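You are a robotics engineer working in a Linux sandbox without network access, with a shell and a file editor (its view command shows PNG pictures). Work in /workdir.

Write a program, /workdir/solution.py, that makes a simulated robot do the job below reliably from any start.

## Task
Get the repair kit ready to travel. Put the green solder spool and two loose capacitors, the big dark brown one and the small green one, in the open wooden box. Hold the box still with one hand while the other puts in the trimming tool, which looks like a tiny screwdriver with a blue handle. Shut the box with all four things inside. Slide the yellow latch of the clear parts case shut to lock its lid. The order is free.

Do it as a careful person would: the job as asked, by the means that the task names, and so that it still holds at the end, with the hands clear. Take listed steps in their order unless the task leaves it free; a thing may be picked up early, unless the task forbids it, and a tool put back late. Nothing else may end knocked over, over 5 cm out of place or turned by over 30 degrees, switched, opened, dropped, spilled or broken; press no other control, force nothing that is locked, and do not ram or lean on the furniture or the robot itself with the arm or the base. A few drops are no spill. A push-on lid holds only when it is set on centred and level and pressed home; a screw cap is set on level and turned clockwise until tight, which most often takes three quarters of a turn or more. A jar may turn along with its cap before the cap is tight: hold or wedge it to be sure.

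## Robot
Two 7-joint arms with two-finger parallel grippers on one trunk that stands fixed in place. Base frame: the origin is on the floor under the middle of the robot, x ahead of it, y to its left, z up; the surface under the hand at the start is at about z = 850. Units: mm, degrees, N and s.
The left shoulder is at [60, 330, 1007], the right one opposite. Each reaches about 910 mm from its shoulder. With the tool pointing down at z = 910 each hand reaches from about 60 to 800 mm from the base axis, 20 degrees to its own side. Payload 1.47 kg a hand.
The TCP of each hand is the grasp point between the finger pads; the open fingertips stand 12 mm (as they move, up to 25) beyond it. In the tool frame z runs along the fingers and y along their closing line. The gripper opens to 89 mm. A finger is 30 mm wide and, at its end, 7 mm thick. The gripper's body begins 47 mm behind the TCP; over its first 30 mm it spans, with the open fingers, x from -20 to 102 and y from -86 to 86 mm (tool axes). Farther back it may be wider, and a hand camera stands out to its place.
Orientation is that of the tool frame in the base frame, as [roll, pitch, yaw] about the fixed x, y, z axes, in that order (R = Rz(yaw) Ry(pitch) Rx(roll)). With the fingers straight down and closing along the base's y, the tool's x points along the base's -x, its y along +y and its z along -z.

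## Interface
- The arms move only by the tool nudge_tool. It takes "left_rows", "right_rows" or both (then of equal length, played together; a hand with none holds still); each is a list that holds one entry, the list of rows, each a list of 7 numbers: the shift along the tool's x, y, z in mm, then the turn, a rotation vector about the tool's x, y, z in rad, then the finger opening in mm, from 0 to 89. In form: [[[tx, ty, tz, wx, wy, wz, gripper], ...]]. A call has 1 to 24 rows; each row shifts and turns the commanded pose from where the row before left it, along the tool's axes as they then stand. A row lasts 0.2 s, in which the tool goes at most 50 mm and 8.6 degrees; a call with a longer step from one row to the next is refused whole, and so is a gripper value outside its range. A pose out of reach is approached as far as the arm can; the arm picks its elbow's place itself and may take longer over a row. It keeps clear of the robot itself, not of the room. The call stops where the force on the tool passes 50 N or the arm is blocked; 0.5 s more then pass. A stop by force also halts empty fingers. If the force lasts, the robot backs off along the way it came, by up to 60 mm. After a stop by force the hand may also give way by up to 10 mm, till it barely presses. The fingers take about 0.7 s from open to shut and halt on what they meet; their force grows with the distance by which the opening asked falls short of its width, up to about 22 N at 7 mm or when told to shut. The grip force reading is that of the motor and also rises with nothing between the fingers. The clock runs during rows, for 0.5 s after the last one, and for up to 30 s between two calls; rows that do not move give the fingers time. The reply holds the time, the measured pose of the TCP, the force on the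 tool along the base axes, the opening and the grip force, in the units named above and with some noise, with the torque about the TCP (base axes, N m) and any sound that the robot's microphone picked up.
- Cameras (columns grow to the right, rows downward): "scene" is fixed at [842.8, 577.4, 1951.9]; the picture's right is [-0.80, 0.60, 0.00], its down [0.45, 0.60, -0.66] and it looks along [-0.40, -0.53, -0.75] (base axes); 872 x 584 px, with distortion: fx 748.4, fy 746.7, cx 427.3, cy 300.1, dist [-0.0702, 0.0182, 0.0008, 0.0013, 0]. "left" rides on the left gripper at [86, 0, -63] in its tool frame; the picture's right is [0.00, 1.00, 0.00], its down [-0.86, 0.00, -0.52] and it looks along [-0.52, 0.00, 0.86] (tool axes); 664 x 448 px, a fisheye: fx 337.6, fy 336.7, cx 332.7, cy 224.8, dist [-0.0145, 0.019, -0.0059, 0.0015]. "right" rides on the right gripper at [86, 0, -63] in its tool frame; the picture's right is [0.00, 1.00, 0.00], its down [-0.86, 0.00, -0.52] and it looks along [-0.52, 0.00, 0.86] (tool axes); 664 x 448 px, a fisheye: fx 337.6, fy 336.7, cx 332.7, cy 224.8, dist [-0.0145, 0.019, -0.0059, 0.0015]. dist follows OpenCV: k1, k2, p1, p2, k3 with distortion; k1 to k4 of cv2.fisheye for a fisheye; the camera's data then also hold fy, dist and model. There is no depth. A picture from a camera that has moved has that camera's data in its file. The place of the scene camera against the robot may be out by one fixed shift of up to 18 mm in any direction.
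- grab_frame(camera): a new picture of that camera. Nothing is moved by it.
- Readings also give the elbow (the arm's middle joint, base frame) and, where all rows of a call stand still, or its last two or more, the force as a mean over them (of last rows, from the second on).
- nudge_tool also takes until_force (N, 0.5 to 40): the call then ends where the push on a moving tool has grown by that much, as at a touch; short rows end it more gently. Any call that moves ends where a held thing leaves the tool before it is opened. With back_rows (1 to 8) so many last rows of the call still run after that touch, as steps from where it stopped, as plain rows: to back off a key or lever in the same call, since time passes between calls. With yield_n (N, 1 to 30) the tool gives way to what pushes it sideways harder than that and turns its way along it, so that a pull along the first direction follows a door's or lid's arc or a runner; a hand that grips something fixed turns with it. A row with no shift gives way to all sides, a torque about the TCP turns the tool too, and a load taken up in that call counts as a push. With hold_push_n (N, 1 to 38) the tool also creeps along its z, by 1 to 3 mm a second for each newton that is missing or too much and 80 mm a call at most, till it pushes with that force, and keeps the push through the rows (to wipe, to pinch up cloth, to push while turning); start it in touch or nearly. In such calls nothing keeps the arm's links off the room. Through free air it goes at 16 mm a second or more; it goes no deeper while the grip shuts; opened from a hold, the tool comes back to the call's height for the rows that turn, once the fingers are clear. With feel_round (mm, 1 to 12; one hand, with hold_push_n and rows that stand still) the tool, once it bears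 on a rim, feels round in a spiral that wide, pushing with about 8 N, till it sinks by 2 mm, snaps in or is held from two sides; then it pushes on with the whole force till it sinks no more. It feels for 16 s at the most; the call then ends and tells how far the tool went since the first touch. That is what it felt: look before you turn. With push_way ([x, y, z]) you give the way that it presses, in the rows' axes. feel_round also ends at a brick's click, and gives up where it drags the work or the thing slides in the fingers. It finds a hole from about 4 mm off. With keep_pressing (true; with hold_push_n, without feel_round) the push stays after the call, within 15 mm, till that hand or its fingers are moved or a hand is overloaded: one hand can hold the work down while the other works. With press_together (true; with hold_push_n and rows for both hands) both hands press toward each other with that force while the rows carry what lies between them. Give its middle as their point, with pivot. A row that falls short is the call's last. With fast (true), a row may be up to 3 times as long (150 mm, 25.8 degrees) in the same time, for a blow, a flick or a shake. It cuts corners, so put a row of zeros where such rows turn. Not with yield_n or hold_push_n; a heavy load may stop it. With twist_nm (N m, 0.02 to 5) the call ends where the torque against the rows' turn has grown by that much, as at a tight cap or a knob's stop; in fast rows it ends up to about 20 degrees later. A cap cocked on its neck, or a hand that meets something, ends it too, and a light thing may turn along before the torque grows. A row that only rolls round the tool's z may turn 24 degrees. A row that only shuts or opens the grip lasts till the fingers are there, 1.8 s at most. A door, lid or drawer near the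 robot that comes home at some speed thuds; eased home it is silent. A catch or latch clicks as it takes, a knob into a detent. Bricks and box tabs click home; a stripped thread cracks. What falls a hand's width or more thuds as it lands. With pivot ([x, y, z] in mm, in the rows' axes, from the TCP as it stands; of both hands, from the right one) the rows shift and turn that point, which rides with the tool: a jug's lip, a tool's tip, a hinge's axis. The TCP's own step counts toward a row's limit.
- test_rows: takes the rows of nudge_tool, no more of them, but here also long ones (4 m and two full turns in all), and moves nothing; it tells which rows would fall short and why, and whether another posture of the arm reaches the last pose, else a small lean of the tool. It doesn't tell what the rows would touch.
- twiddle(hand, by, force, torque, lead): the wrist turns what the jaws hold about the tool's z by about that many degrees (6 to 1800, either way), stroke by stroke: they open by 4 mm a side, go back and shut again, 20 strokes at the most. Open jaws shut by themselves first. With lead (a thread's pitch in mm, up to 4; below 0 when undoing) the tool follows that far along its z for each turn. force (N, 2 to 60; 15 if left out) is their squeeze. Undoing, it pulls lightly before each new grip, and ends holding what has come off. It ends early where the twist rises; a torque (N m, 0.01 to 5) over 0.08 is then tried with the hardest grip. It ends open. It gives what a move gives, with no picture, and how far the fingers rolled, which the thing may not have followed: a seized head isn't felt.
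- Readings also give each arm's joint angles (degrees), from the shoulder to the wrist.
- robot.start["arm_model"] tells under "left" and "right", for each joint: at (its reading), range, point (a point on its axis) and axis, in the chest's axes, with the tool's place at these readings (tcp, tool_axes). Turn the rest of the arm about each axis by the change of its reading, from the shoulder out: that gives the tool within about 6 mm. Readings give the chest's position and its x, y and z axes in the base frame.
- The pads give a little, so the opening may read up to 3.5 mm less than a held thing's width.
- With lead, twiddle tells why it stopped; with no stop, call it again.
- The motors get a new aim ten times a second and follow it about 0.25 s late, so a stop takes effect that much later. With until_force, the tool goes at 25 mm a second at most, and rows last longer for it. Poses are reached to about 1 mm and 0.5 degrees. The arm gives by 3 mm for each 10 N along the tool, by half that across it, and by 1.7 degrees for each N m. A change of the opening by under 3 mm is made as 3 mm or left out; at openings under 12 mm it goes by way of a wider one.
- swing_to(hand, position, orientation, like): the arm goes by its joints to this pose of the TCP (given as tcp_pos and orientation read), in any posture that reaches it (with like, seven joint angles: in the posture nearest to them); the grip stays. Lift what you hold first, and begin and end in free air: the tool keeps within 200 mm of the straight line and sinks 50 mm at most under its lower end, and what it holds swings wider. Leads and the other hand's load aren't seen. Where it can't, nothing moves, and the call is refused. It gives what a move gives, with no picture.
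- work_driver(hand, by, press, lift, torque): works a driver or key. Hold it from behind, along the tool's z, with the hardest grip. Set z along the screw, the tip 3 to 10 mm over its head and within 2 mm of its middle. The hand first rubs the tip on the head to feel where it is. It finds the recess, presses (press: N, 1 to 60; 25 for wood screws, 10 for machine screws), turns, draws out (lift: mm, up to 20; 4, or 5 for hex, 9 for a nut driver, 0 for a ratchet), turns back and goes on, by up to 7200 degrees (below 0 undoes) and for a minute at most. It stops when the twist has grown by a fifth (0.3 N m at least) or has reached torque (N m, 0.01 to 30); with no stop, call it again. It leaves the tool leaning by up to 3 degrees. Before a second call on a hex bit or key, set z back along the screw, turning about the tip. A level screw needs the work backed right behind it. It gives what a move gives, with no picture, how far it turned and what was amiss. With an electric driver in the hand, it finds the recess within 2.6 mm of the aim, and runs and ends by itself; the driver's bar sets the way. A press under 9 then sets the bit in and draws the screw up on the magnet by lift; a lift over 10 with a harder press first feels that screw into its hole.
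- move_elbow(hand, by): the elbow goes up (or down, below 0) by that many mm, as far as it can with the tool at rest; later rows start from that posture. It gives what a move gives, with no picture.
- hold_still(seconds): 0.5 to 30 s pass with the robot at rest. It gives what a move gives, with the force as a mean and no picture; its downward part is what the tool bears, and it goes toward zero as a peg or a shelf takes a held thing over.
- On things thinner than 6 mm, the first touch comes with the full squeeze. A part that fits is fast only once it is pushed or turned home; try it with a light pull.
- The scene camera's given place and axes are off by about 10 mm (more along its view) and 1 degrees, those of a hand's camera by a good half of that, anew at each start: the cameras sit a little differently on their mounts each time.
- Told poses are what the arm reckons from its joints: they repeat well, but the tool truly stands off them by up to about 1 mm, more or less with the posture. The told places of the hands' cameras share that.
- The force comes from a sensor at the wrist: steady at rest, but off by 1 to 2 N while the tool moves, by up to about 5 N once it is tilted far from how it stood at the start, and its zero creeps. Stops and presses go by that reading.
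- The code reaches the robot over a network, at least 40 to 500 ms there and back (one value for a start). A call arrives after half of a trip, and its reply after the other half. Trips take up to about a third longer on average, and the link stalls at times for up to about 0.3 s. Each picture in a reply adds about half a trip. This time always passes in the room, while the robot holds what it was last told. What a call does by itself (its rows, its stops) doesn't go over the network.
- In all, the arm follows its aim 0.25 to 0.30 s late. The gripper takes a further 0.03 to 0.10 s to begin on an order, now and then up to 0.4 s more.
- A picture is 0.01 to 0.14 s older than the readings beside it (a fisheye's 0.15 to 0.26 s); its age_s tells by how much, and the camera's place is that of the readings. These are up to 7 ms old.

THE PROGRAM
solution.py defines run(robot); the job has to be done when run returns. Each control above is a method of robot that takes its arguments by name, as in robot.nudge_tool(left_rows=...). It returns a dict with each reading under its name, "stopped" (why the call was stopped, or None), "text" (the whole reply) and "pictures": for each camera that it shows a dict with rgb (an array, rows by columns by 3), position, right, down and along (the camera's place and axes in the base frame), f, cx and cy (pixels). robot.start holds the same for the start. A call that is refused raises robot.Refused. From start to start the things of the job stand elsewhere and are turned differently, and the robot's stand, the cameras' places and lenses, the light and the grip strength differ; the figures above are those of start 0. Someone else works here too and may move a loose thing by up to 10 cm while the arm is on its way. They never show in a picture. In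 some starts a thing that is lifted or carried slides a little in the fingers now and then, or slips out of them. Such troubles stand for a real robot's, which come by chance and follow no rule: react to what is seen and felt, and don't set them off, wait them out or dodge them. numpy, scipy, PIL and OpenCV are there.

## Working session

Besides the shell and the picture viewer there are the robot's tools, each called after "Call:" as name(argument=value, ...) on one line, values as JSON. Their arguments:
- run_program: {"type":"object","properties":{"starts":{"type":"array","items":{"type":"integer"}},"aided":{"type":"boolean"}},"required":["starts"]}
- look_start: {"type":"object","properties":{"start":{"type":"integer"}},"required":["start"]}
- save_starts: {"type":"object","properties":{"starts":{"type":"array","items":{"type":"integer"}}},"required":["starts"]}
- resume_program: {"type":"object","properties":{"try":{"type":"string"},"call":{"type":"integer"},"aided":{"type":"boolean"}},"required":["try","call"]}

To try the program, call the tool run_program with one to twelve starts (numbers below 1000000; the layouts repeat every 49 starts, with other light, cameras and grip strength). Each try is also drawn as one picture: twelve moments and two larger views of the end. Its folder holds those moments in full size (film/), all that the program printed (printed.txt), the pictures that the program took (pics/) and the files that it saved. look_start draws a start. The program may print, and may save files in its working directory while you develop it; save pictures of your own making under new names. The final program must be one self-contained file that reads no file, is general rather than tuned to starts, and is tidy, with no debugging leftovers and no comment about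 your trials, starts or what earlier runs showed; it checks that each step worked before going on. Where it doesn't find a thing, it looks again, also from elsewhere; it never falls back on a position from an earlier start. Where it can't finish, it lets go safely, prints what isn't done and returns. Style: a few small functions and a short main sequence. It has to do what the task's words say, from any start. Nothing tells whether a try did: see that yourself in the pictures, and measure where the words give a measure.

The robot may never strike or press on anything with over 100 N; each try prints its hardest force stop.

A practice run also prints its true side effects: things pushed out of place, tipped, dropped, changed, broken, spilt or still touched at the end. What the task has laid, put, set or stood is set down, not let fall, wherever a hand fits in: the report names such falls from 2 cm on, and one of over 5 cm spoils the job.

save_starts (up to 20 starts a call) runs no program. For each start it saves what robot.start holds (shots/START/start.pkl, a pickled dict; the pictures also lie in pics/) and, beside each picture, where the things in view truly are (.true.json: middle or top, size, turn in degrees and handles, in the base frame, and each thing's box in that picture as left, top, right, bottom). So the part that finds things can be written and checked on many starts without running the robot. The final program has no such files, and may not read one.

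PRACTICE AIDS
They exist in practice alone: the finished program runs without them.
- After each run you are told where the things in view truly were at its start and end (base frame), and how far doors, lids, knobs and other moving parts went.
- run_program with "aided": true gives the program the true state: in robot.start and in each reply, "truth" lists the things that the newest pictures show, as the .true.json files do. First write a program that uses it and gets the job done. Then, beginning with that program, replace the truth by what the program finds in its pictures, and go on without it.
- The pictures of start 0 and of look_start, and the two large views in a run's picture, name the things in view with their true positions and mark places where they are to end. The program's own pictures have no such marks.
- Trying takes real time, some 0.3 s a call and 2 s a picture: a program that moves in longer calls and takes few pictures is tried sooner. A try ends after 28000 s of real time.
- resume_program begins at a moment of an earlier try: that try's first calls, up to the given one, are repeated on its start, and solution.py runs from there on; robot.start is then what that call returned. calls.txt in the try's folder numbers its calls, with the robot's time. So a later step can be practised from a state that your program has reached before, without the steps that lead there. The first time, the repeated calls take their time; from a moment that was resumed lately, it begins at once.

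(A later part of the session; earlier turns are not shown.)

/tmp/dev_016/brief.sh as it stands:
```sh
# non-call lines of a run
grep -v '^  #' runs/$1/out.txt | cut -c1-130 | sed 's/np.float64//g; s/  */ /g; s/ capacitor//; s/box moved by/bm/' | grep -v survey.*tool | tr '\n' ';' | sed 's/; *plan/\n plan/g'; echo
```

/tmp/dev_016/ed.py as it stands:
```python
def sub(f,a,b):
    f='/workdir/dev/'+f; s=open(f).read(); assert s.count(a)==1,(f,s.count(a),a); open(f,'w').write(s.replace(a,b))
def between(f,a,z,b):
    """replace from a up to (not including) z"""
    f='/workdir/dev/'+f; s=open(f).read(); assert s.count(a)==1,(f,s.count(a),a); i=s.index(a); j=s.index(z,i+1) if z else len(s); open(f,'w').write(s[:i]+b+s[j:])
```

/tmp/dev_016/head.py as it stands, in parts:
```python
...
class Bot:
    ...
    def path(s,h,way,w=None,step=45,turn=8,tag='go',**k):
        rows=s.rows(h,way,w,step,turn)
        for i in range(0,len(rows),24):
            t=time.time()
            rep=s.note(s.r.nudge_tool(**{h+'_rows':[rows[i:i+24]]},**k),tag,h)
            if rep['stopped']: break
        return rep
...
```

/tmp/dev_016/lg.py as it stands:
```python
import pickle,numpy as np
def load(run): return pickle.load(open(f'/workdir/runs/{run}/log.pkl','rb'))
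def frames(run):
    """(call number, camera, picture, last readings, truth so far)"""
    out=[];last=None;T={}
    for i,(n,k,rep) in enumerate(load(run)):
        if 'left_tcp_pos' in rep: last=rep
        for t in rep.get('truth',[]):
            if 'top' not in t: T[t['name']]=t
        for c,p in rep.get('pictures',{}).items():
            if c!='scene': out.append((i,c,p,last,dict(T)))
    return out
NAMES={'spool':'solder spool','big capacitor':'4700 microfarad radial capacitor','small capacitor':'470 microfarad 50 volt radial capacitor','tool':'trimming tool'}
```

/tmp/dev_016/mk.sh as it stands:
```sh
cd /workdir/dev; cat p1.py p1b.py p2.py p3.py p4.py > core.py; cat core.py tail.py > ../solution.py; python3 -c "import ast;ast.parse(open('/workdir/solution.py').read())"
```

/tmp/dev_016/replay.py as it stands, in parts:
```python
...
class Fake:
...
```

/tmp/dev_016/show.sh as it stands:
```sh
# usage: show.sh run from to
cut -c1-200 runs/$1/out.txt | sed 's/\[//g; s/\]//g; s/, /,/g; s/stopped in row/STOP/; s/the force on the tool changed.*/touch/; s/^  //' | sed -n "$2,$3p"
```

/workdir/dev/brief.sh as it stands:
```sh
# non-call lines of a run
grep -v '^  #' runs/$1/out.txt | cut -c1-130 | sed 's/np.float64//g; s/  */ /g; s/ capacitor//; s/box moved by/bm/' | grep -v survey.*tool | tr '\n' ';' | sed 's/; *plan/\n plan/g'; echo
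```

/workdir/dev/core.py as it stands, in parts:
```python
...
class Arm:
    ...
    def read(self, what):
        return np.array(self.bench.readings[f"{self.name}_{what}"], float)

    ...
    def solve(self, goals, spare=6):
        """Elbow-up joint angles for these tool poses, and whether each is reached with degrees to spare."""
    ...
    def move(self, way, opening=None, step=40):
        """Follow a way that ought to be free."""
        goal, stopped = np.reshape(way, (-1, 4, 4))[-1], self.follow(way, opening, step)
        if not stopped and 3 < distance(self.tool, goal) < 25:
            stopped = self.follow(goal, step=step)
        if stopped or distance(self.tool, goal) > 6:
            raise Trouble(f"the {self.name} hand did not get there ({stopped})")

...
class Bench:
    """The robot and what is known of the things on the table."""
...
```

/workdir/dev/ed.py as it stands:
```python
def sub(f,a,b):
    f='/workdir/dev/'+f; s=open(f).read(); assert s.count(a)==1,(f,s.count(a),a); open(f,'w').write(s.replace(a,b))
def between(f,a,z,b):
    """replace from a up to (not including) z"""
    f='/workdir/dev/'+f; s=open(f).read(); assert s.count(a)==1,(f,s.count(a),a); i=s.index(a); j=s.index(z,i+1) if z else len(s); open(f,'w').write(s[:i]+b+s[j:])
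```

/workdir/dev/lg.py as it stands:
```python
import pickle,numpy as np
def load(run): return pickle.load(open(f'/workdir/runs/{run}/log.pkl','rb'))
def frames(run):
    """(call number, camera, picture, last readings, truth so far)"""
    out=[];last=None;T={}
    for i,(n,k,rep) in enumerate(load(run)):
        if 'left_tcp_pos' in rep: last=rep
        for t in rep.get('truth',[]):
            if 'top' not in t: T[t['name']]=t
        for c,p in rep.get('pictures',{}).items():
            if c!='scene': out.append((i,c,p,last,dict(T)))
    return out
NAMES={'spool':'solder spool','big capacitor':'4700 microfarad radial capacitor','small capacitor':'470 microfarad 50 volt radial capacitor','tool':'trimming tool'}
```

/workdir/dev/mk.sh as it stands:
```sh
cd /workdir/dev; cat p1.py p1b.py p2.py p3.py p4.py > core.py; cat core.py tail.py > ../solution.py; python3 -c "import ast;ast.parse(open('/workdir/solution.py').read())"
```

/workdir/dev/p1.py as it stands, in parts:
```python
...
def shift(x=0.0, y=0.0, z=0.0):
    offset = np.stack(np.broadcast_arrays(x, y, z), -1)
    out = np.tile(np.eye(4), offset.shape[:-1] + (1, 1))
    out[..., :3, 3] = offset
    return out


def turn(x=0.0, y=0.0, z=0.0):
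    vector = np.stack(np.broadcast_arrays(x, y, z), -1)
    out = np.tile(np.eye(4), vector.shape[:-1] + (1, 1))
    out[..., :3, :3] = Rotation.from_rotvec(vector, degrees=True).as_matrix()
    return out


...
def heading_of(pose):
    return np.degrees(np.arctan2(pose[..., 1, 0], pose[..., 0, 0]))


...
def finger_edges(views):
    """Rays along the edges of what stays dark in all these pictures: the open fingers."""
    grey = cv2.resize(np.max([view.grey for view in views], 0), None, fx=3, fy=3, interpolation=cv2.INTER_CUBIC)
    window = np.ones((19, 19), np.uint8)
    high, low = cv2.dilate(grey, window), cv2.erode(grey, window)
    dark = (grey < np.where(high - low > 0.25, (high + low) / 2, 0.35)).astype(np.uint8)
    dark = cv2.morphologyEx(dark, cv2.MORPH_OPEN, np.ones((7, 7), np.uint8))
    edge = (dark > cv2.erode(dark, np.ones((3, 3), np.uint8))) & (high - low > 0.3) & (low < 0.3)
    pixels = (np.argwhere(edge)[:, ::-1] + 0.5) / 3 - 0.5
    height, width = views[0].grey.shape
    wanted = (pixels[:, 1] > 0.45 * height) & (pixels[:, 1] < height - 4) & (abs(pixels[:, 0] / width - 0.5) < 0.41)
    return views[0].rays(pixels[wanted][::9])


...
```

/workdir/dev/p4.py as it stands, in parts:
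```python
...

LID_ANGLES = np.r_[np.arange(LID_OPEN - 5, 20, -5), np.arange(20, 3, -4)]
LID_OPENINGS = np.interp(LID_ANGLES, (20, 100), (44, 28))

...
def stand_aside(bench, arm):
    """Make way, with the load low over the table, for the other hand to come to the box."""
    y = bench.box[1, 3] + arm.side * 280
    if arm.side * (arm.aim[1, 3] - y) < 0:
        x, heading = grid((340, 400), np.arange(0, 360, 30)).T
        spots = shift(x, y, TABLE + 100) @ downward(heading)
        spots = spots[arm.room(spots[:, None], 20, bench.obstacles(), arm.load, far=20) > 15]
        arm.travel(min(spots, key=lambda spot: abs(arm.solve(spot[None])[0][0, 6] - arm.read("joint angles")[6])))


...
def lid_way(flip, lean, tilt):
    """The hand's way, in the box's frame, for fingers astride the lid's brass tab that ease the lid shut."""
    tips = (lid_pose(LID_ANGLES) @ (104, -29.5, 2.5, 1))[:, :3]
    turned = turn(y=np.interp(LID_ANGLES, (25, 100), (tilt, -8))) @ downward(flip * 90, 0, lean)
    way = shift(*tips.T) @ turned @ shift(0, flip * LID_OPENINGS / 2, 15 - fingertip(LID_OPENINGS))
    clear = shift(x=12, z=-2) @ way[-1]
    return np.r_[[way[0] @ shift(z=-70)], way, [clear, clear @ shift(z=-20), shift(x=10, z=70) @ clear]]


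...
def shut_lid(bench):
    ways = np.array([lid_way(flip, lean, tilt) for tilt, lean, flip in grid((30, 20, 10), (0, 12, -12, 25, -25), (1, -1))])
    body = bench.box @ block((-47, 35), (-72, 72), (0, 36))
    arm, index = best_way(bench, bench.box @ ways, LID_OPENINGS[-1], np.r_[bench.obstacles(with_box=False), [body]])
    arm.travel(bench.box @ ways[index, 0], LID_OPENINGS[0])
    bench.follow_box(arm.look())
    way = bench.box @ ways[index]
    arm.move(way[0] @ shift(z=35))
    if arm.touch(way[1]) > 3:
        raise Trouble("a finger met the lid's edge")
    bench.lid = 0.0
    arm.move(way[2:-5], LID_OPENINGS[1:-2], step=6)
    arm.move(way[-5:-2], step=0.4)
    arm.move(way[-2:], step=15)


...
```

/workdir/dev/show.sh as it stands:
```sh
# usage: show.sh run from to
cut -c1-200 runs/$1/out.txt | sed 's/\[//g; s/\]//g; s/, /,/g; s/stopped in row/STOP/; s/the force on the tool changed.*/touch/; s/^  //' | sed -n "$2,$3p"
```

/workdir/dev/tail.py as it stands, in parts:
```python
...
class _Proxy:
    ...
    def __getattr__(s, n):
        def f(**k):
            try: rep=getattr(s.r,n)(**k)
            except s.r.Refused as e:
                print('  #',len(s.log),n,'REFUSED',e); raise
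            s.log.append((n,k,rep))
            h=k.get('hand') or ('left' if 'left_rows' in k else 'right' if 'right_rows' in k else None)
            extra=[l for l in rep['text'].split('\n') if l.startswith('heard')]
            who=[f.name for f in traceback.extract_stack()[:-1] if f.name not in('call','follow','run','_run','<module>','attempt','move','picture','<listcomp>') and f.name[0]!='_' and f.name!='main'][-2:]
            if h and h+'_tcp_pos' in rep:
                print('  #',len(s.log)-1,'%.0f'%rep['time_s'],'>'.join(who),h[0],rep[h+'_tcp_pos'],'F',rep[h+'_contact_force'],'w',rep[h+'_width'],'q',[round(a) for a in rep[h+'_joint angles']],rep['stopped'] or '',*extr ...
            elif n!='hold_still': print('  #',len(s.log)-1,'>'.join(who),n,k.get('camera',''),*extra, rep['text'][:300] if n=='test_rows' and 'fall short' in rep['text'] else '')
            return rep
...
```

View /tmp/a.png

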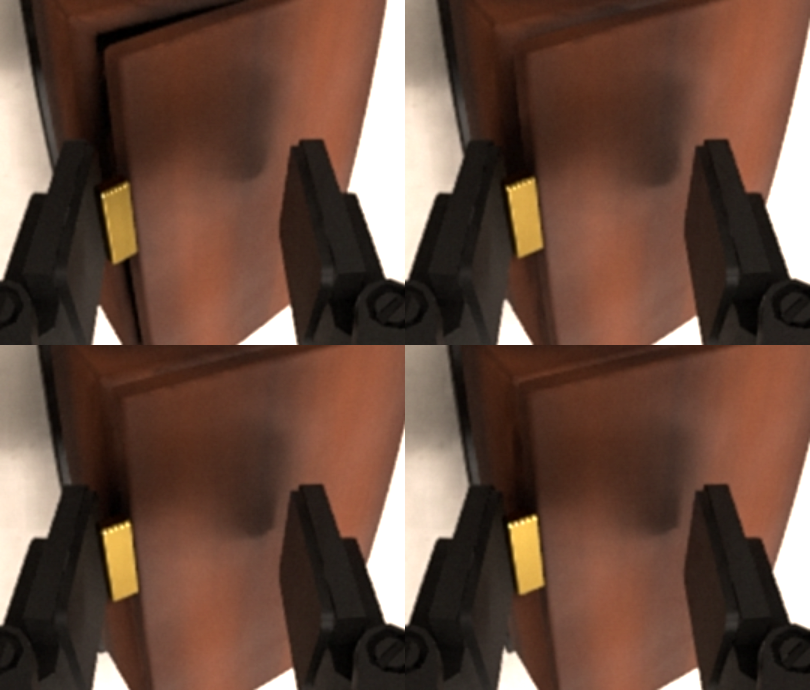

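```bash
cd /workdir/dev; cat > /tmp/e6.py <<'E'
import sys; sys.path.insert(0,'/workdir/dev')
from ed import *
sub('p4.py','np.arange(20, 3, -4)]','np.arange(20, -1, -4)]')
sub('p4.py','clear = shift(x=12, z=-2) @ way[-1]','clear = shift(x=12) @ way[-1]')
sub('p4.py','''    arm.move(way[2:-5], LID_OPENINGS[1:-2], step=6)
    arm.move(way[-5:-2], step=0.4)
''','''    arm.move(way[2:-6], LID_OPENINGS[1:-3], step=6)
    arm.move(way[-6:-2], step=0.4)
''')
sub('p4.py','np.interp(LID_ANGLES, (20, 100), (44, 28))','np.interp(LID_ANGLES, (20, 100), (48, 28))')
E
python3 /tmp/e6.py; sh mk.sh
```

```text
(no output)
```

Call:
run_program(starts=[63,21,22,23,24,25])

```text
start 63: the program ran to its end; ended at 275 s after 137 calls; force stops 0; side effects: none; picture: runs/019_start63/film.png
truly, at the start (base frame, mm): solder spool middle [328.0, -191.0, 861.0], turned 151.0 degrees; wooden box top [327.0, 221.0, 860.0], turned -72.0 degrees; 4700 microfarad radial capacitor middle [193.0, 89.0, 859.0], turned 42.0 degrees; wooden box middle [327.0, 221.0, 873.0], turned -72.0 degrees; 470 microfarad 50 volt radial capacitor middle [350.0, -63.0, 856.0], turned 22.0 degrees; trimming tool middle [181.0, -24.0, 854.0], turned -73.0 degrees; wooden box lid middle [307.0, 282.0, 942.0], turned to 105.0 degrees (shut 0.0, open 105.0); case latch middle [574.0, -199.0, 907.0], slid to 0.0 (shut 12.0, open 0.0); 680 microfarad radial capacitor middle [529.0, -314.0, 856.0], turned 48.0 degrees; 680 microfarad radial capacitor middle [518.0, -354.0, 856.0], turned -118.0 degrees; 680 microfarad radial capacitor middle [505.0, -310.0, 859.0], turned 128.0 degrees; 680 microfarad radial capacitor middle [491.0, -312.0, 860.0], turned 128.0 degrees; 680 microfarad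 radial capacitor middle [527.0, -289.0, 856.0], turned 80.0 degrees; 680 microfarad radial capacitor middle [494.0, -344.0, 856.0], turned -142.0 degrees; 680 microfarad radial capacitor middle [484.0, -325.0, 860.0], turned 96.0 degrees; 680 microfarad radial capacitor middle [517.0, -279.0, 856.0], turned 80.0 degrees
truly, at the end (base frame, mm): solder spool middle [306.0, 225.0, 871.0], turned 149.0 degrees; wooden box top [327.0, 221.0, 860.0], turned -72.0 degrees; 4700 microfarad radial capacitor middle [354.0, 248.0, 869.0], turned 109.0 degrees; wooden box middle [327.0, 221.0, 873.0], turned -72.0 degrees; 470 microfarad 50 volt radial capacitor middle [298.0, 189.0, 866.0], turned -72.0 degrees; trimming tool middle [351.0, 216.0, 864.0], turned -160.0 degrees; wooden box lid middle [327.0, 221.0, 900.0], turned to -0.0 degrees (shut 0.0, open 105.0); case latch middle [589.0, -201.0, 907.0], slid to 12.5 (shut 12.0, open 0.0); alcohol pump dish middle [400.0, -1000.0, 929.0], slid to -0.0 (shut 0.0, open 7.0); parts scale tare button middle [439.0, 795.0, 869.0], slid to -0.0 (shut 0.0, open 2.0); alcohol dispenser middle [400.0, -1000.0, 884.0], turned -90.0 degrees; tester cover middle [464.0, 672.0, 920.0], turned to -0.0 degrees (shut 0.0, open 100.0)
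truly, parts that move: wooden box lid turns from 0 (shut) to 105 (open) degrees: 105 at the start, -0 to 105 on the way, -0 at the end; case latch slides from 12 (shut) to 0 (open) mm: 0 at the start, 0 to 12.5 on the way, 12.5 at the end; parts scale tare button slides from 0 (shut) to 2 (open) mm: -0 at the start, -0 to -0 on the way, -0 at the end; tester cover turns from 0 (shut) to 100 (open) degrees: -0 at the start, -0 to -0 on the way, -0 at the end; tester switch slides from 0 (shut) to 14 (open) mm: 0 at the start, 0 to 0 on the way, 0 at the end; tester start key slides from 0 (shut) to 2 (open) mm: -0 at the start, -0 to -0 on the way, -0 at the end; parts case lid turns from 0 (shut) to 180 (open) degrees: -0 at the start, -0 to -0 on the way, -0 at the end; alcohol pump dish slides from 0 (shut) to 7 (open) mm: -0 at the start, -0 to -0 on the way, -0 at the end
The repair kit is ready to travel.
cpu 24 calls 138

start 21: the program ran to its end; ended at 376 s after 169 calls; force stops 0; side effects: none; picture: runs/019_start21/film.png
truly, at the start (base frame, mm): solder spool middle [236.0, 16.0, 861.0], turned 118.0 degrees; wooden box top [358.0, 332.0, 860.0], turned -88.0 degrees; 4700 microfarad radial capacitor middle [303.0, -275.0, 859.0], turned 137.0 degrees; wooden box middle [358.0, 332.0, 873.0], turned -88.0 degrees; 470 microfarad 50 volt radial capacitor middle [242.0, -355.0, 856.0], turned 68.0 degrees; trimming tool middle [350.0, -147.0, 854.0], turned 47.0 degrees; wooden box lid middle [355.0, 396.0, 942.0], turned to 105.0 degrees (shut 0.0, open 105.0); case latch middle [624.0, -249.0, 907.0], slid to 0.0 (shut 12.0, open 0.0); 1000 microfarad axial capacitor middle [475.0, -48.0, 857.0], turned -27.0 degrees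; 1000 microfarad axial capacitor middle [500.0, -84.0, 857.0], turned -14.0 degrees; 1000 microfarad axial capacitor middle [498.0, -64.0, 858.0], turned -14.0 degrees; 1000 microfarad axial capacitor middle [523.0, -119.0, 857.0], turned -26.0 degrees; 1000 microfarad axial capacitor middle [489.0, -28.0, 857.0], turned -160.0 degrees; 1000 microfarad axial capacitor middle [478.0, -15.0, 862.0], turned 22.0 degrees; 1000 microfarad axial capacitor middle [526.0, -104.0, 860.0], turned 157.0 degrees; 1000 microfarad axial capacitor middle [524.0, -75.0, 857.0], turned -25.0 degrees
truly, at the end (base frame, mm): solder spool middle [341.0, 345.0, 871.0], turned 87.0 degrees; wooden box top [358.0, 332.0, 860.0], turned -88.0 degrees; 4700 microfarad radial capacitor middle [391.0, 349.0, 872.0], turned 93.0 degrees; wooden box middle [358.0, 332.0, 873.0], turned -88.0 degrees; 470 microfarad 50 volt radial capacitor middle [309.0, 315.0, 866.0], turned 81.0 degrees; trimming tool middle [380.0, 321.0, 864.0], turned -175.0 degrees; wooden box lid middle [358.0, 332.0, 900.0], turned to -0.0 degrees (shut 0.0, open 105.0); case latch middle [639.0, -252.0, 907.0], slid to 12.5 (shut 12.0, open 0.0)
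truly, parts that move: wooden box lid turns from 0 (shut) to 105 (open) degrees: 105 at the start, -0 to 105 on the way, -0 at the end; case latch slides from 12 (shut) to 0 (open) mm: 0 at the start, 0 to 12.5 on the way, 12.5 at the end; tester switch slides from 0 (shut) to 14 (open) mm: 0 at the start, 0 to 0 on the way, 0 at the end; tester start key slides from 0 (shut) to 2 (open) mm: -0 at the start, -0 to -0 on the way, -0 at the end; tester dial turns from 0 (shut) to 120 (open) degrees: 0 at the start, 0 to 0 on the way, 0 at the end; tester cover turns from 0 (shut) to 100 (open) degrees: -0 at the start, -0 to -0 on the way, -0 at the end; parts scale tare button slides from 0 (shut) to 2 (open) mm: -0 at the start, -0 to -0 on the way, -0 at the end; parts case lid turns from 0 (shut) to 180 (open) degrees: -0 at the start, -0 to -0 on the way, -0 at the end
pack: no way to get the big capacitor into the box
The repair kit is ready to travel.
cpu 42 calls 170

start 22: the program ran to its end; ended at 610 s after 238 calls; force stops 0; side effects: solder spool was dropped, not set down; solder spool was let fall 8 cm into its place; picture: runs/019_start22/film.png
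truly, at the start (base frame, mm): solder spool middle [348.0, -48.0, 861.0], turned 152.0 degrees; wooden box top [418.0, 234.0, 860.0], turned 167.0 degrees; 4700 microfarad radial capacitor middle [411.0, 86.0, 859.0], turned 179.0 degrees; wooden box middle [418.0, 234.0, 873.0], turned 167.0 degrees; 470 microfarad 50 volt radial capacitor middle [230.0, -369.0, 856.0], turned 80.0 degrees; trimming tool middle [324.0, -229.0, 854.0], turned -36.0 degrees; wooden box lid middle [480.0, 219.0, 942.0], turned to 105.0 degrees (shut 0.0, open 105.0); case latch middle [624.0, -249.0, 907.0], slid to 0.0 (shut 12.0, open 0.0); 1000 microfarad axial capacitor middle [475.0, -48.0, 857.0], turned -27.0 degrees; 1000 microfarad axial capacitor middle [500.0, -84.0, 857.0], turned -14.0 degrees; 1000 microfarad axial capacitor middle [498.0, -64.0, 858.0], turned -14.0 degrees; 1000 microfarad axial capacitor middle [478.0, -15.0, 862.0], turned 22.0 degrees; 1000 microfarad axial capacitor middle [489.0, -28.0, 857.0], turned -160.0 degrees; 1000 microfarad axial capacitor middle [523.0, -119.0, 857.0], turned -26.0 degrees; 1000 microfarad axial capacitor middle [526.0, -104.0, 860.0], turned 157.0 degrees; 1000 microfarad axial capacitor middle [524.0, -75.0, 857.0], turned -25.0 degrees
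truly, at the end (base frame, mm): solder spool middle [423.0, 202.0, 871.0], turned 16.0 degrees; wooden box top [419.0, 233.0, 860.0], turned 166.0 degrees; 4700 microfarad radial capacitor middle [442.0, 260.0, 869.0], turned -20.0 degrees; wooden box middle [419.0, 233.0, 873.0], turned 166.0 degrees; 470 microfarad 50 volt radial capacitor middle [230.0, -369.0, 856.0], turned 80.0 degrees; trimming tool middle [411.0, 255.0, 864.0], turned -106.0 degrees; wooden box lid middle [481.0, 218.0, 942.0], turned to 105.0 degrees (shut 0.0, open 105.0); case latch middle [639.0, -251.0, 907.0], slid to 12.5 (shut 12.0, open 0.0)
truly, parts that move: wooden box lid turns from 0 (shut) to 105 (open) degrees: 105 at the start, 105 to 105 on the way, 105 at the end; case latch slides from 12 (shut) to 0 (open) mm: 0 at the start, 0 to 12.5 on the way, 12.5 at the end; tester switch slides from 0 (shut) to 14 (open) mm: 0 at the start, 0 to 0 on the way, 0 at the end; tester start key slides from 0 (shut) to 2 (open) mm: -0 at the start, -0 to -0 on the way, -0 at the end; tester dial turns from 0 (shut) to 120 (open) degrees: 0 at the start, 0 to 0 on the way, 0 at the end; tester cover turns from 0 (shut) to 100 (open) degrees: -0 at the start, -0 to -0 on the way, -0 at the end; parts case lid turns from 0 (shut) to 180 (open) degrees: -0 at the start, -0 to -0 on the way, -0 at the end
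pack: the left hand did not get there (None)
pack: no free way for the left hand
pack: no free way for the left hand
pack: no free way for the left hand
pack: the left hand did not get there (stopped in row 4 (left hand): the held thing left the tool; the commanded pose is now the measured one)
Not done: the small capacitor is not in the box; the box is not shut
cpu 146 calls 239

start 23: the program ran to its end; ended at 281 s after 142 calls; force stops 0; side effects: none; picture: runs/019_start23/film.png
truly, at the start (base frame, mm): solder spool middle [289.0, 123.0, 861.0], turned -95.0 degrees; wooden box top [424.0, 1.0, 860.0], turned 174.0 degrees; 4700 microfarad radial capacitor middle [295.0, 12.0, 859.0], turned 56.0 degrees; wooden box middle [424.0, 1.0, 873.0], turned 174.0 degrees; 470 microfarad 50 volt radial capacitor middle [339.0, -194.0, 856.0], turned 112.0 degrees; trimming tool middle [300.0, -325.0, 854.0], turned 120.0 degrees; wooden box lid middle [488.0, -6.0, 942.0], turned to 105.0 degrees (shut 0.0, open 105.0); case latch middle [674.0, -199.0, 907.0], slid to 0.0 (shut 12.0, open 0.0); empty label core middle [400.0, -310.0, 863.0], turned -90.0 degrees; 1000 microfarad axial capacitor middle [528.0, 35.0, 862.0], turned 22.0 degrees; 1000 microfarad axial capacitor middle [525.0, 2.0, 857.0], turned -27.0 degrees; 1000 microfarad axial capacitor middle [539.0, 22.0, 857.0], turned -160.0 degrees; 1000 microfarad axial capacitor middle [560.0, 53.0, 858.0], turned 33.0 degrees; 1000 microfarad axial capacitor middle [571.0, 39.0, 857.0], turned 30.0 degrees; 1000 microfarad axial capacitor middle [561.0, 12.0, 857.0], turned 44.0 degrees; 1000 microfarad axial capacitor middle [548.0, -14.0, 858.0], turned -14.0 degrees
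truly, at the end (base frame, mm): solder spool middle [441.0, 18.0, 871.0], turned 135.0 degrees; wooden box top [425.0, 1.0, 860.0], turned 174.0 degrees; 4700 microfarad radial capacitor middle [437.0, -35.0, 869.0], turned -6.0 degrees; wooden box middle [425.0, 1.0, 873.0], turned 174.0 degrees; 470 microfarad 50 volt radial capacitor middle [408.0, 43.0, 866.0], turned 174.0 degrees; trimming tool middle [409.0, -18.0, 864.0], turned 87.0 degrees; wooden box lid middle [425.0, 1.0, 900.0], turned to -0.0 degrees (shut 0.0, open 105.0); case latch middle [689.0, -202.0, 907.0], slid to 12.5 (shut 12.0, open 0.0)
truly, parts that move: wooden box lid turns from 0 (shut) to 105 (open) degrees: 105 at the start, -0 to 105 on the way, -0 at the end; case latch slides from 12 (shut) to 0 (open) mm: 0 at the start, 0 to 12.5 on the way, 12.5 at the end; parts case lid turns from 0 (shut) to 180 (open) degrees: -0 at the start, -0 to -0 on the way, -0 at the end
The repair kit is ready to travel.
cpu 21 calls 143

start 24: the program ran to its end; ended at 414 s after 173 calls; force stops 0; side effects: none; picture: runs/019_start24/film.png
truly, at the start (base frame, mm): solder spool middle [356.0, -163.0, 861.0], turned -115.0 degrees; wooden box top [432.0, 249.0, 860.0], turned 110.0 degrees; 4700 microfarad radial capacitor middle [362.0, -30.0, 859.0], turned -54.0 degrees; wooden box middle [432.0, 249.0, 873.0], turned 110.0 degrees; 470 microfarad 50 volt radial capacitor middle [297.0, 49.0, 856.0], turned 165.0 degrees; trimming tool middle [272.0, -200.0, 854.0], turned 90.0 degrees; wooden box lid middle [454.0, 189.0, 942.0], turned to 105.0 degrees (shut 0.0, open 105.0); case latch middle [674.0, -199.0, 907.0], slid to 0.0 (shut 12.0, open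 0.0); empty label core middle [400.0, -310.0, 863.0], turned -90.0 degrees; 1000 microfarad axial capacitor middle [528.0, 35.0, 862.0], turned 22.0 degrees; 1000 microfarad axial capacitor middle [525.0, 2.0, 857.0], turned -27.0 degrees; 1000 microfarad axial capacitor middle [550.0, -34.0, 857.0], turned -14.0 degrees; 1000 microfarad axial capacitor middle [573.0, -69.0, 857.0], turned -26.0 degrees; 1000 microfarad axial capacitor middle [548.0, -14.0, 858.0], turned -14.0 degrees; 1000 microfarad axial capacitor middle [539.0, 22.0, 857.0], turned -160.0 degrees; 1000 microfarad axial capacitor middle [560.0, 53.0, 858.0], turned 33.0 degrees
truly, at the end (base frame, mm): solder spool middle [454.0, 243.0, 871.0], turned 45.0 degrees; wooden box top [433.0, 248.0, 860.0], turned 110.0 degrees; 4700 microfarad radial capacitor middle [402.0, 229.0, 875.0], turned 109.0 degrees; wooden box middle [433.0, 248.0, 873.0], turned 110.0 degrees; 470 microfarad 50 volt radial capacitor middle [464.0, 276.0, 866.0], turned -64.0 degrees; trimming tool middle [407.0, 252.0, 864.0], turned 24.0 degrees; wooden box lid middle [433.0, 248.0, 900.0], turned to -0.0 degrees (shut 0.0, open 105.0); case latch middle [688.0, -202.0, 907.0], slid to 12.5 (shut 12.0, open 0.0)
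truly, parts that move: wooden box lid turns from 0 (shut) to 105 (open) degrees: 105 at the start, -0 to 105 on the way, -0 at the end; case latch slides from 12 (shut) to 0 (open) mm: 0 at the start, 0 to 12.5 on the way, 12.5 at the end; tester start key slides from 0 (shut) to 2 (open) mm: -0 at the start, -0 to -0 on the way, -0 at the end; tester switch slides from 0 (shut) to 14 (open) mm: 0 at the start, 0 to 0 on the way, 0 at the end; tester dial turns from 0 (shut) to 120 (open) degrees: 0 at the start, 0 to 0 on the way, 0 at the end; parts case lid turns from 0 (shut) to 180 (open) degrees: -0 at the start, -0 to -0 on the way, -0 at the end
pack: the fingers missed the spool
The repair kit is ready to travel.
cpu 58 calls 174

start 25: the program ran to its end; ended at 334 s after 142 calls; force stops 0; side effects: none; picture: runs/019_start25/film.png
truly, at the start (base frame, mm): solder spool middle [414.0, -91.0, 861.0], turned -17.0 degrees; wooden box top [337.0, 211.0, 860.0], turned 129.0 degrees; 4700 microfarad radial capacitor middle [250.0, 82.0, 859.0], turned -104.0 degrees; wooden box middle [337.0, 211.0, 873.0], turned 129.0 degrees; 470 microfarad 50 volt radial capacitor middle [405.0, -191.0, 856.0], turned -3.0 degrees; trimming tool middle [242.0, -323.0, 854.0], turned -95.0 degrees; wooden box lid middle [378.0, 162.0, 942.0], turned to 105.0 degrees (shut 0.0, open 105.0); case latch middle [624.0, -299.0, 907.0], slid to 0.0 (shut 12.0, open 0.0); 1000 microfarad axial capacitor middle [478.0, -65.0, 862.0], turned 22.0 degrees; 1000 microfarad axial capacitor middle [510.0, -47.0, 858.0], turned 33.0 degrees; 1000 microfarad axial capacitor middle [542.0, -24.0, 860.0], turned 29.0 degrees; 1000 microfarad axial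 capacitor middle [489.0, -78.0, 857.0], turned -160.0 degrees; 1000 microfarad axial capacitor middle [475.0, -98.0, 857.0], turned -27.0 degrees; 1000 microfarad axial capacitor middle [521.0, -61.0, 857.0], turned 30.0 degrees; 1000 microfarad axial capacitor middle [500.0, -134.0, 857.0], turned -14.0 degrees; 1000 microfarad axial capacitor middle [545.0, -50.0, 858.0], turned -20.0 degrees
truly, at the end (base frame, mm): solder spool middle [361.0, 214.0, 871.0], turned 160.0 degrees; wooden box top [338.0, 210.0, 860.0], turned 129.0 degrees; 4700 microfarad radial capacitor middle [317.0, 183.0, 869.0], turned 129.0 degrees; wooden box middle [338.0, 210.0, 873.0], turned 129.0 degrees; 470 microfarad 50 volt radial capacitor middle [352.0, 252.0, 866.0], turned 129.0 degrees; trimming tool middle [313.0, 206.0, 864.0], turned 39.0 degrees; wooden box lid middle [338.0, 211.0, 900.0], turned to -0.0 degrees (shut 0.0, open 105.0); case latch middle [639.0, -302.0, 907.0], slid to 12.5 (shut 12.0, open 0.0)
truly, parts that move: wooden box lid turns from 0 (shut) to 105 (open) degrees: 105 at the start, -0 to 105 on the way, -0 at the end; case latch slides from 12 (shut) to 0 (open) mm: 0 at the start, 0 to 12.5 on the way, 12.5 at the end; tester switch slides from 0 (shut) to 14 (open) mm: 0 at the start, 0 to 0 on the way, 0 at the end; tester start key slides from 0 (shut) to 2 (open) mm: -0 at the start, -0 to -0 on the way, -0 at the end; tester dial turns from 0 (shut) to 120 (open) degrees: 0 at the start, 0 to 0 on the way, 0 at the end; tester cover turns from 0 (shut) to 100 (open) degrees: -0 at the start, -0 to -0 on the way, -0 at the end; parts case lid turns from 0 (shut) to 180 (open) degrees: -0 at the start, -0 to -0 on the way, -0 at the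 end
The repair kit is ready to travel.
cpu 19 calls 143
```

```bash
cd /workdir; grep -c thud runs/019*/out.txt; sh dev/brief.sh 019_start22 | cut -c1-420;  grep -n -B6 -A3 'did not get there' runs/019_start22/out.txt | cut -c1-170 | sed 's/\[//g; s/\]//g; s/, /,/g'
```

```text
runs/019_start21/out.txt:1
runs/019_start22/out.txt:0
runs/019_start23/out.txt:0
runs/019_start24/out.txt:1
runs/019_start25/out.txt:0
runs/019_start63/out.txt:1
 survey 210 (0.96, 470) {'big': (414.0, 86.0, 179), 'spo': (347.0, -49.0, 17), 'too': (309.0, -219.0, -36), 'sma': (229.0, -374.0
 plan tool left True [ 0. -0. -57.] [ 12. -36. 10.] [[-0.0, -0.6, -0.8], [43.8, 46.1, 58.2]]; seen tool [ 308.8 -219.3] -36 off 0.6 0 doubt 0.043 (-0.23, 6); bm [-2.3 -1.3] -0.4 (0.99, 248); bm [1.3 1.4] 0.2 (0.92, 184); down tool [ 11. -36.1 9.6] 87
 plan small left True [-10. 0. -56.] [13. 34. 19.] None;pack: the left hand did not get there (None); survey 210 (0.95, 475) {'big': (414.0, 86.0, 177), 'spo': (347.0, -49.0, 153), 'sma': (229.0, -373.0, 79), 'box': (418.0, 232.0,
 plan small left True [-10. -0. -56.] [15. 35. 18.] None;pack: no free way for the left hand; survey 210 (0.97, 474) {'big': (415.0, 86.0, 178), 'spo': (348.0, -49.0, 157), 'sma': (229.0, -374.0, 78), 'box': (419.0, 232.0,
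 plan small left True [-10. -0. -56.] [14. 37. 19.] None;pack: no free way for the left hand; survey 210 (0.96, 474) {'big': (415.0, 86.0, 179), 'spo': (348.0, -49.0, 21), 'sma': (229.0, -374.0, 79), 'box': (419.0, 232.0, 
 plan small left True [-10. 0. -56.] [15. 38. 23.] None;pack: no free way for the left hand; survey 210 (0.96, 474) {'big': (414.0, 86.0, 179), 'spo': (347.0, -49.0, 113), 'sma': (229.0, -374.0, 75), 'box': (419.0, 232.0,
 plan spool left True [ 0. 0. -57.] [-12. 18. 20.] None; seen spool [346.6 -47.7] 128 off 1.4 0 doubt 0.026 ;pack: the left hand did not get there (stopped in row 4 (left hand): the held thing left the tool; the commanded pose is now the m; survey 210 (0.92, 1223) {'big': (415.0, 85.0, 179), 'sma': (229.0, -373.0, 77), 'box': (419.0, 232.0, 166), 'lat': (627.0, -250.
 plan big left True [ 0. 0. -57.] [-12. -33. 21.] None; seen big [414.1 85.4] 179 off 1.2 0 doubt 0.037 ; bm [-0. 0.3] -0.4 (0.96, 180); down big [-12.1 -33.4 10.3] 173; latch [15.8 1.6] slid 12.8;Not done: the small is not in the box; the box is not shut;cpu 146 calls 239;
47-  # 50 122 pack>release_box r 366.5,198.8,967.5 F 0.4,0.5,0.8 w 19.9 q 54,9,7,122,40,14,128 
48-  plan small capacitor left True -10.   0. -56. 13. 34. 19. None
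49-  # 51 125 park>travel r 366.1,200.1,1119.9 F 0.1,0.7,1.0 w 19.9 q 52,0,5,108,21,36,148 
50-  # 52 130 travel>swing r 99.8,-800.0,1120.0 F -0.2,0.0,-0.2 w 19.9 q -83,0,-3,92,0,88,5 
51-  # 53 136 line_up>travel l 256.8,-274.0,937.2 F 0.3,-0.5,0.5 w 26.0 q 43,33,37,86,-19,60,6 
52-  # 54 137 line_up>travel l 252.7,-292.5,935.4 F 0.5,-0.1,0.0 w 26.0 q 45,36,37,81,-20,61,2 
53:pack: the left hand did not get there (None)
54-  # 55 138 free_hands l 252.0,-291.9,938.9 F 0.2,-0.5,-0.4 w 26.0 q 45,36,37,81,-20,62,2 
55-  # 56 144 park>travel l 242.9,266.2,1029.9 F 0.4,-0.3,-0.1 w 26.0 q 11,-65,5,152,5,88,19 
56-  # 57 150 park>travel l 97.8,800.1,1118.3 F 0.0,0.2,0.1 w 26.0 q 7,-10,-85,92,-10,89,13 
--
130-  # 144 367 pack>pick_up l 346.9,-48.2,913.2 F 0.3,-0.2,-0.1 w 58.0 q 47,4,6,121,-1,55,1 
131-  # 145 369 pick_up>touch l 346.6,-47.8,875.0 F -0.3,0.0,0.5 w 58.0 q 47,8,6,124,-1,49,2 
132-  # 146 372 pick_up>grip l 346.6,-47.7,874.9 F -0.2,0.1,0.4 w 43.3 q 47,8,6,124,-1,49,2 
133-  # 147 374 pack>pick_up l 347.2,-47.6,937.6 F 0.1,0.1,-1.3 w 43.3 q 46,3,7,119,0,59,1 
134-  # 148 379 put_in>travel l 414.1,173.8,973.0 F 0.1,-0.4,-0.7 w 43.3 q 46,-19,-19,135,-9,61,-135 
135-  # 149 381 put_in>travel l 425.6,210.5,979.5 F -0.1,-0.1,0.1 w 22.1 q 47,-21,-24,135,-13,62,-157 stopped in row 4 (left hand): the held thing left th
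136:pack: the left hand did not get there (stopped in row 4 (left hand): the held thing left the tool; the commanded pose is now the measured one)
137-  # 150 382 free_hands>grip l 425.6,210.5,979.5 F -0.4,0.0,-0.2 w 0.0 q 46,-21,-24,135,-13,62,-157 
138-  # 151 384 free_hands>grip l 425.6,210.5,979.5 F -0.4,0.0,-0.2 w 19.9 q 46,-21,-24,135,-13,62,-157 
139-  # 152 385 free_hands l 422.5,209.3,1029.6 F 0.2,-0.2,-0.4 w 19.9 q 47,-23,-23,128,-12,71,-157 
```

```bash
cd /workdir; grep -n -B7 -A3 'missed the' runs/019_start24/out.txt | cut -c1-170 | sed 's/\[//g; s/\]//g; s/, /,/g'; grep 'survey' runs/019_start24/out.txt | cut -c1-220;  sh dev/brief.sh 019_start21 | cut -c1-330
```

```text
71-  # 71 180 line_up>travel l 355.3,-163.5,929.9 F 0.3,-0.6,0.5 w 57.9 q 56,22,4,94,-2,64,-3 
72-  # 73 line_up>look grab_frame left 
73-  seen spool  356.1 -162.4 117 off 2.0 0 doubt 0.025 
74-  # 74 183 pack>pick_up l 355.6,-162.4,913.1 F 0.2,-0.4,0.2 w 57.9 q 56,22,4,97,-1,60,-4 
75-  # 75 185 pick_up>touch l 355.5,-162.9,873.6 F 0.1,-0.3,0.1 w 57.9 q 58,25,2,100,0,55,-4 
76-  # 76 187 pick_up>grip l 355.4,-162.9,874.5 F 0.2,-0.3,0.5 w 0.0 q 58,25,2,100,-1,55,-4 
77-  # 77 188 pick_up>grip l 355.8,-162.3,873.8 F 0.1,-0.5,0.2 w 57.9 q 58,25,2,100,-1,55,-4 
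78:pack: the fingers missed the spool
79-  # 78 190 free_hands l 355.5,-162.7,923.9 F 0.0,-0.1,-0.4 w 57.9 q 57,22,2,96,-1,62,-4 
80-  # 79 192 park>travel l 355.5,-161.7,1119.5 F 0.2,-0.4,-0.1 w 57.9 q 57,23,3,62,-1,95,-4 
81-  # 80 196 travel>swing l 99.8,800.0,1120.3 F 0.3,-0.5,-0.1 w 57.9 q -78,0,-7,92,0,88,5 
  # 5 survey>look_around grab_frame left 
  # 8 survey>look_around grab_frame left 
  # 11 survey>look_around grab_frame left 
  # 15 survey>look_around grab_frame right 
  # 18 survey>look_around grab_frame right 
  # 21 survey>look_around grab_frame right 
  survey 258 (0.94, 487) {'big': (361.0, -27.0, 126), 'sma': (300.0, 47.0, 166), 'spo': (355.0, -164.0, 117), 'too': (273.0, -218.0, 89), 'box': (431.0, 249.0, 110), 'lat': (674.0, -200.0, -15)} []
  # 84 survey>look_around grab_frame left 
  # 87 survey>look_around grab_frame left 
  # 90 survey>look_around grab_frame left 
  # 95 survey>look_around grab_frame right 
  # 98 survey>look_around grab_frame right 
  # 101 survey>look_around grab_frame right 
  survey 258 (0.91, 496) {'big': (361.0, -27.0, 126), 'spo': (442.0, -207.0, 155), 'box': (430.0, 249.0, 110), 'lat': (674.0, -200.0, -15)} []
 survey 210 (0.95, 475) {'too': (337.0, -160.0, 47), 'spo': (236.0, 16.0, 92), 'big': (306.0, -278.0, 139), 'sma': (241.0, -359.0
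 plan tool left True [ 19. -0. -54.] [12. 36. 11.] [[-0.8, 0.0, -0.6], [13.9, -68.8, 57.1]]; seen tool [ 336.9 -161. ] 47 off 0.8 -1 doubt 0.044 (0.33, 6); bm [3.1 0.2] 0.1 (0.7, 172); bm [-3.4 0.5] 0.1 (0.99, 251); down tool [12.1 36.5 10.1] -88
 plan small left True [-10. 0. -56.] [ 15. -38. 15.] None; seen small [ 240.7 -359.2] 68 off 0.7 -1 doubt 0.05 ; bm [-0.6 -0.8] -0.5 (0.97, 155); down small [ 14.4 -37. 10. ] 176
 plan spool left True [ 0. 0. -57.] [-15. -17. 22.] None; seen spool [236. 16.8] 122 off 0.9 0 doubt 0.031 ; bm [0.6 0.4] 0.1 (0.98, 200); down spool [-14.8 -16. 10.6] -178;pack: no way to get the big into the box; survey 210 (0.96, 474) {'big': (306.0, -278.0, 138), 'box': (357.0, 332.0, -88), 'lat': (627.0, -250.0, -14)} []
 plan big left True [ 0. -0. -57.] [-10. 34. 22.] None; seen big [ 304.1 -277.1] 137 off 2.0 0 doubt 0.079 ; bm [-0.4 1.1] 0.4 (0.98, 212); down big [-10.4 35.2 20.9] -179; bm [-0.8 0.3] -0.2 (0.93, 152); lid gap 1.8; latch [16. 0.5] slid 13.0;The repair kit is ready to travel.;cpu 42 calls 170;
```

```bash
cd /workdir; cat > /tmp/t12.py <<'E'
import sys; sys.path.insert(0,'/workdir/dev')
from replay import *; from core import *; import numpy as np
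np.set_printoptions(suppress=True,precision=0,linewidth=200)
run='019_start22'; L=load(run)
b=Bench(Fake(L,0)); a=b.arms[0]
b.readings=L[52][2]; P=a.tool; print(P[:3,3],a.read('joint angles'))
for c in (53,54):
    rows=L[c][1]['left_rows'][0]; W=[]
    for r in rows: P=P@shift(*r[:3])@turn(*np.degrees(r[3:6])); W.append(P)
    W=np.array(W); J=a.solve(W)[0]
    for w,j in list(zip(W,J))[::2]: print(w[:3,3],round(heading_of(w)),j)
    print(L[c][2]['time_s'],[ (k,v) for k,v in L[c][2].items() if not k.startswith(('left_','right_','chest','text','pictures'))])
    print(L[c][2]['text'][-300:].replace('\n','/'))
E
python3 /tmp/t12.py; sh dev/show.sh 019_start22 70 80 | cut -c1-140
```

```text
[417. 278. 970.] [ -3. -22.  10. 138.   4.  64.  78.]
[410. 255. 969.] 67 [ 12. -22.   0. 139.   0.  63.  79.]
[397. 209. 966.] 55 [ 20. -23.   0. 140.   0.  62.  74.]
[383. 163. 963.] 43 [ 27. -22.   0. 139.   1.  60.  69.]
[370. 117. 961.] 30 [ 34. -20.   0. 138.   1.  59.  64.]
[357.  71. 958.] 18 [ 41. -16.   0. 136.   1.  57.  58.]
[344.  25. 955.] 5 [ 47. -12.   0. 133.   1.  55.  51.]
[330. -21. 952.] -7 [ 52.  -7.   0. 129.   1.  54.  44.]
[317. -67. 950.] -20 [ 57.  -2.   0. 124.   1.  53.  36.]
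[ 304. -113.  947.] -32 [ 61.   4.   0. 118.   2.  53.  28.]
[ 290. -159.  944.] -45 [ 64.  10.   0. 111.   2.  53.  18.]
[ 277. -205.  941.] -57 [ 67.  16.   0. 102.   2.  54.   9.]
[ 264. -251.  939.] -70 [70. 24.  0. 93.  3. 56. -1.]
136.2 [('stopped', None), ('time_s', 136.2), ("left joints allow a turn about the tool's z of", [40.0, -180.0])]
ght_width: 19.9/right_gripper_force: 0.1/right_joint angles: [-82.5, -0.2, -2.6, 91.9, 0.1, 88.4, 4.7]/right_elbow: [63.9, -381.0, 1300.1]/left joints allow a turn about the tool's z of: [40.0, -180.0]/chest position: [0.2, 0.0, 1006.9]/chest axes: [[1.0, 0.0, 0.0], [0.0, 1.0, 0.0], [0.0, 0.0, 1.0]]
[ 251. -297.  936.] -82 [ 72.  32.   0.  81.   4.  59. -12.]
[ 237. -343.  933.] -95 [ 74.  41.   0.  66.   4.  64. -22.]
137.3 [('stopped', None), ('time_s', 137.3), ('left hand out of reach, approached as far as the arm can', 'row 1 (row 1: the arm would meet the other arm; short by 5.0 mm and 1.0 degrees)'), ("left joints allow a turn about the tool's z of", [30.0, 0.0])]
width: 19.9/right_gripper_force: 0.0/right_joint angles: [-82.5, -0.2, -2.6, 92.0, 0.1, 88.4, 4.7]/right_elbow: [63.9, -381.0, 1300.1]/left joints allow a turn about the tool's z of: [30.0, 0.0]/chest position: [0.3, 0.0, 1006.9]/chest axes: [[1.0, 0.0, -0.0001], [0.0, 1.0, 0.0], [0.0001, 0.0, 1.0]]
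# 76 187 travel>swing r 360.9,-20.3,1129.7 F 0.4,0.4,-0.9 w 88.8 q 36,6,2,82,12,107,-119 
# 78 survey>look_around grab_frame right 
survey 210 (0.95,475) {'big': (414.0,86.0,177),'spo': (347.0,-49.0,153),'sma': (229.0,-373.0,79),'box': (418.0,232.0,166),'lat': (627.0,-250
plan small capacitor left True -10.  -0. -56. 15. 35. 18. None
# 79 202 travel>swing r 100.1,-800.1,1120.2 F -0.1,0.1,-0.5 w 88.8 q -54,0,-30,92,0,88,5 
pack: no free way for the left hand
# 80 208 travel>swing l 339.4,219.6,1130.2 F -1.0,0.0,1.0 w 88.8 q 18,-16,-1,105,6,110,-142 
# 82 survey>look_around grab_frame left 
# 83 212 travel>swing l 430.6,230.2,1130.1 F -0.1,0.0,0.1 w 88.8 q 17,-12,-2,102,1,95,-145 
# 85 survey>look_around grab_frame left 
# 86 216 travel>swing l 360.3,20.7,1129.9 F -0.5,-0.1,1.0 w 88.8 q 28,6,11,83,12,107,-119 
```

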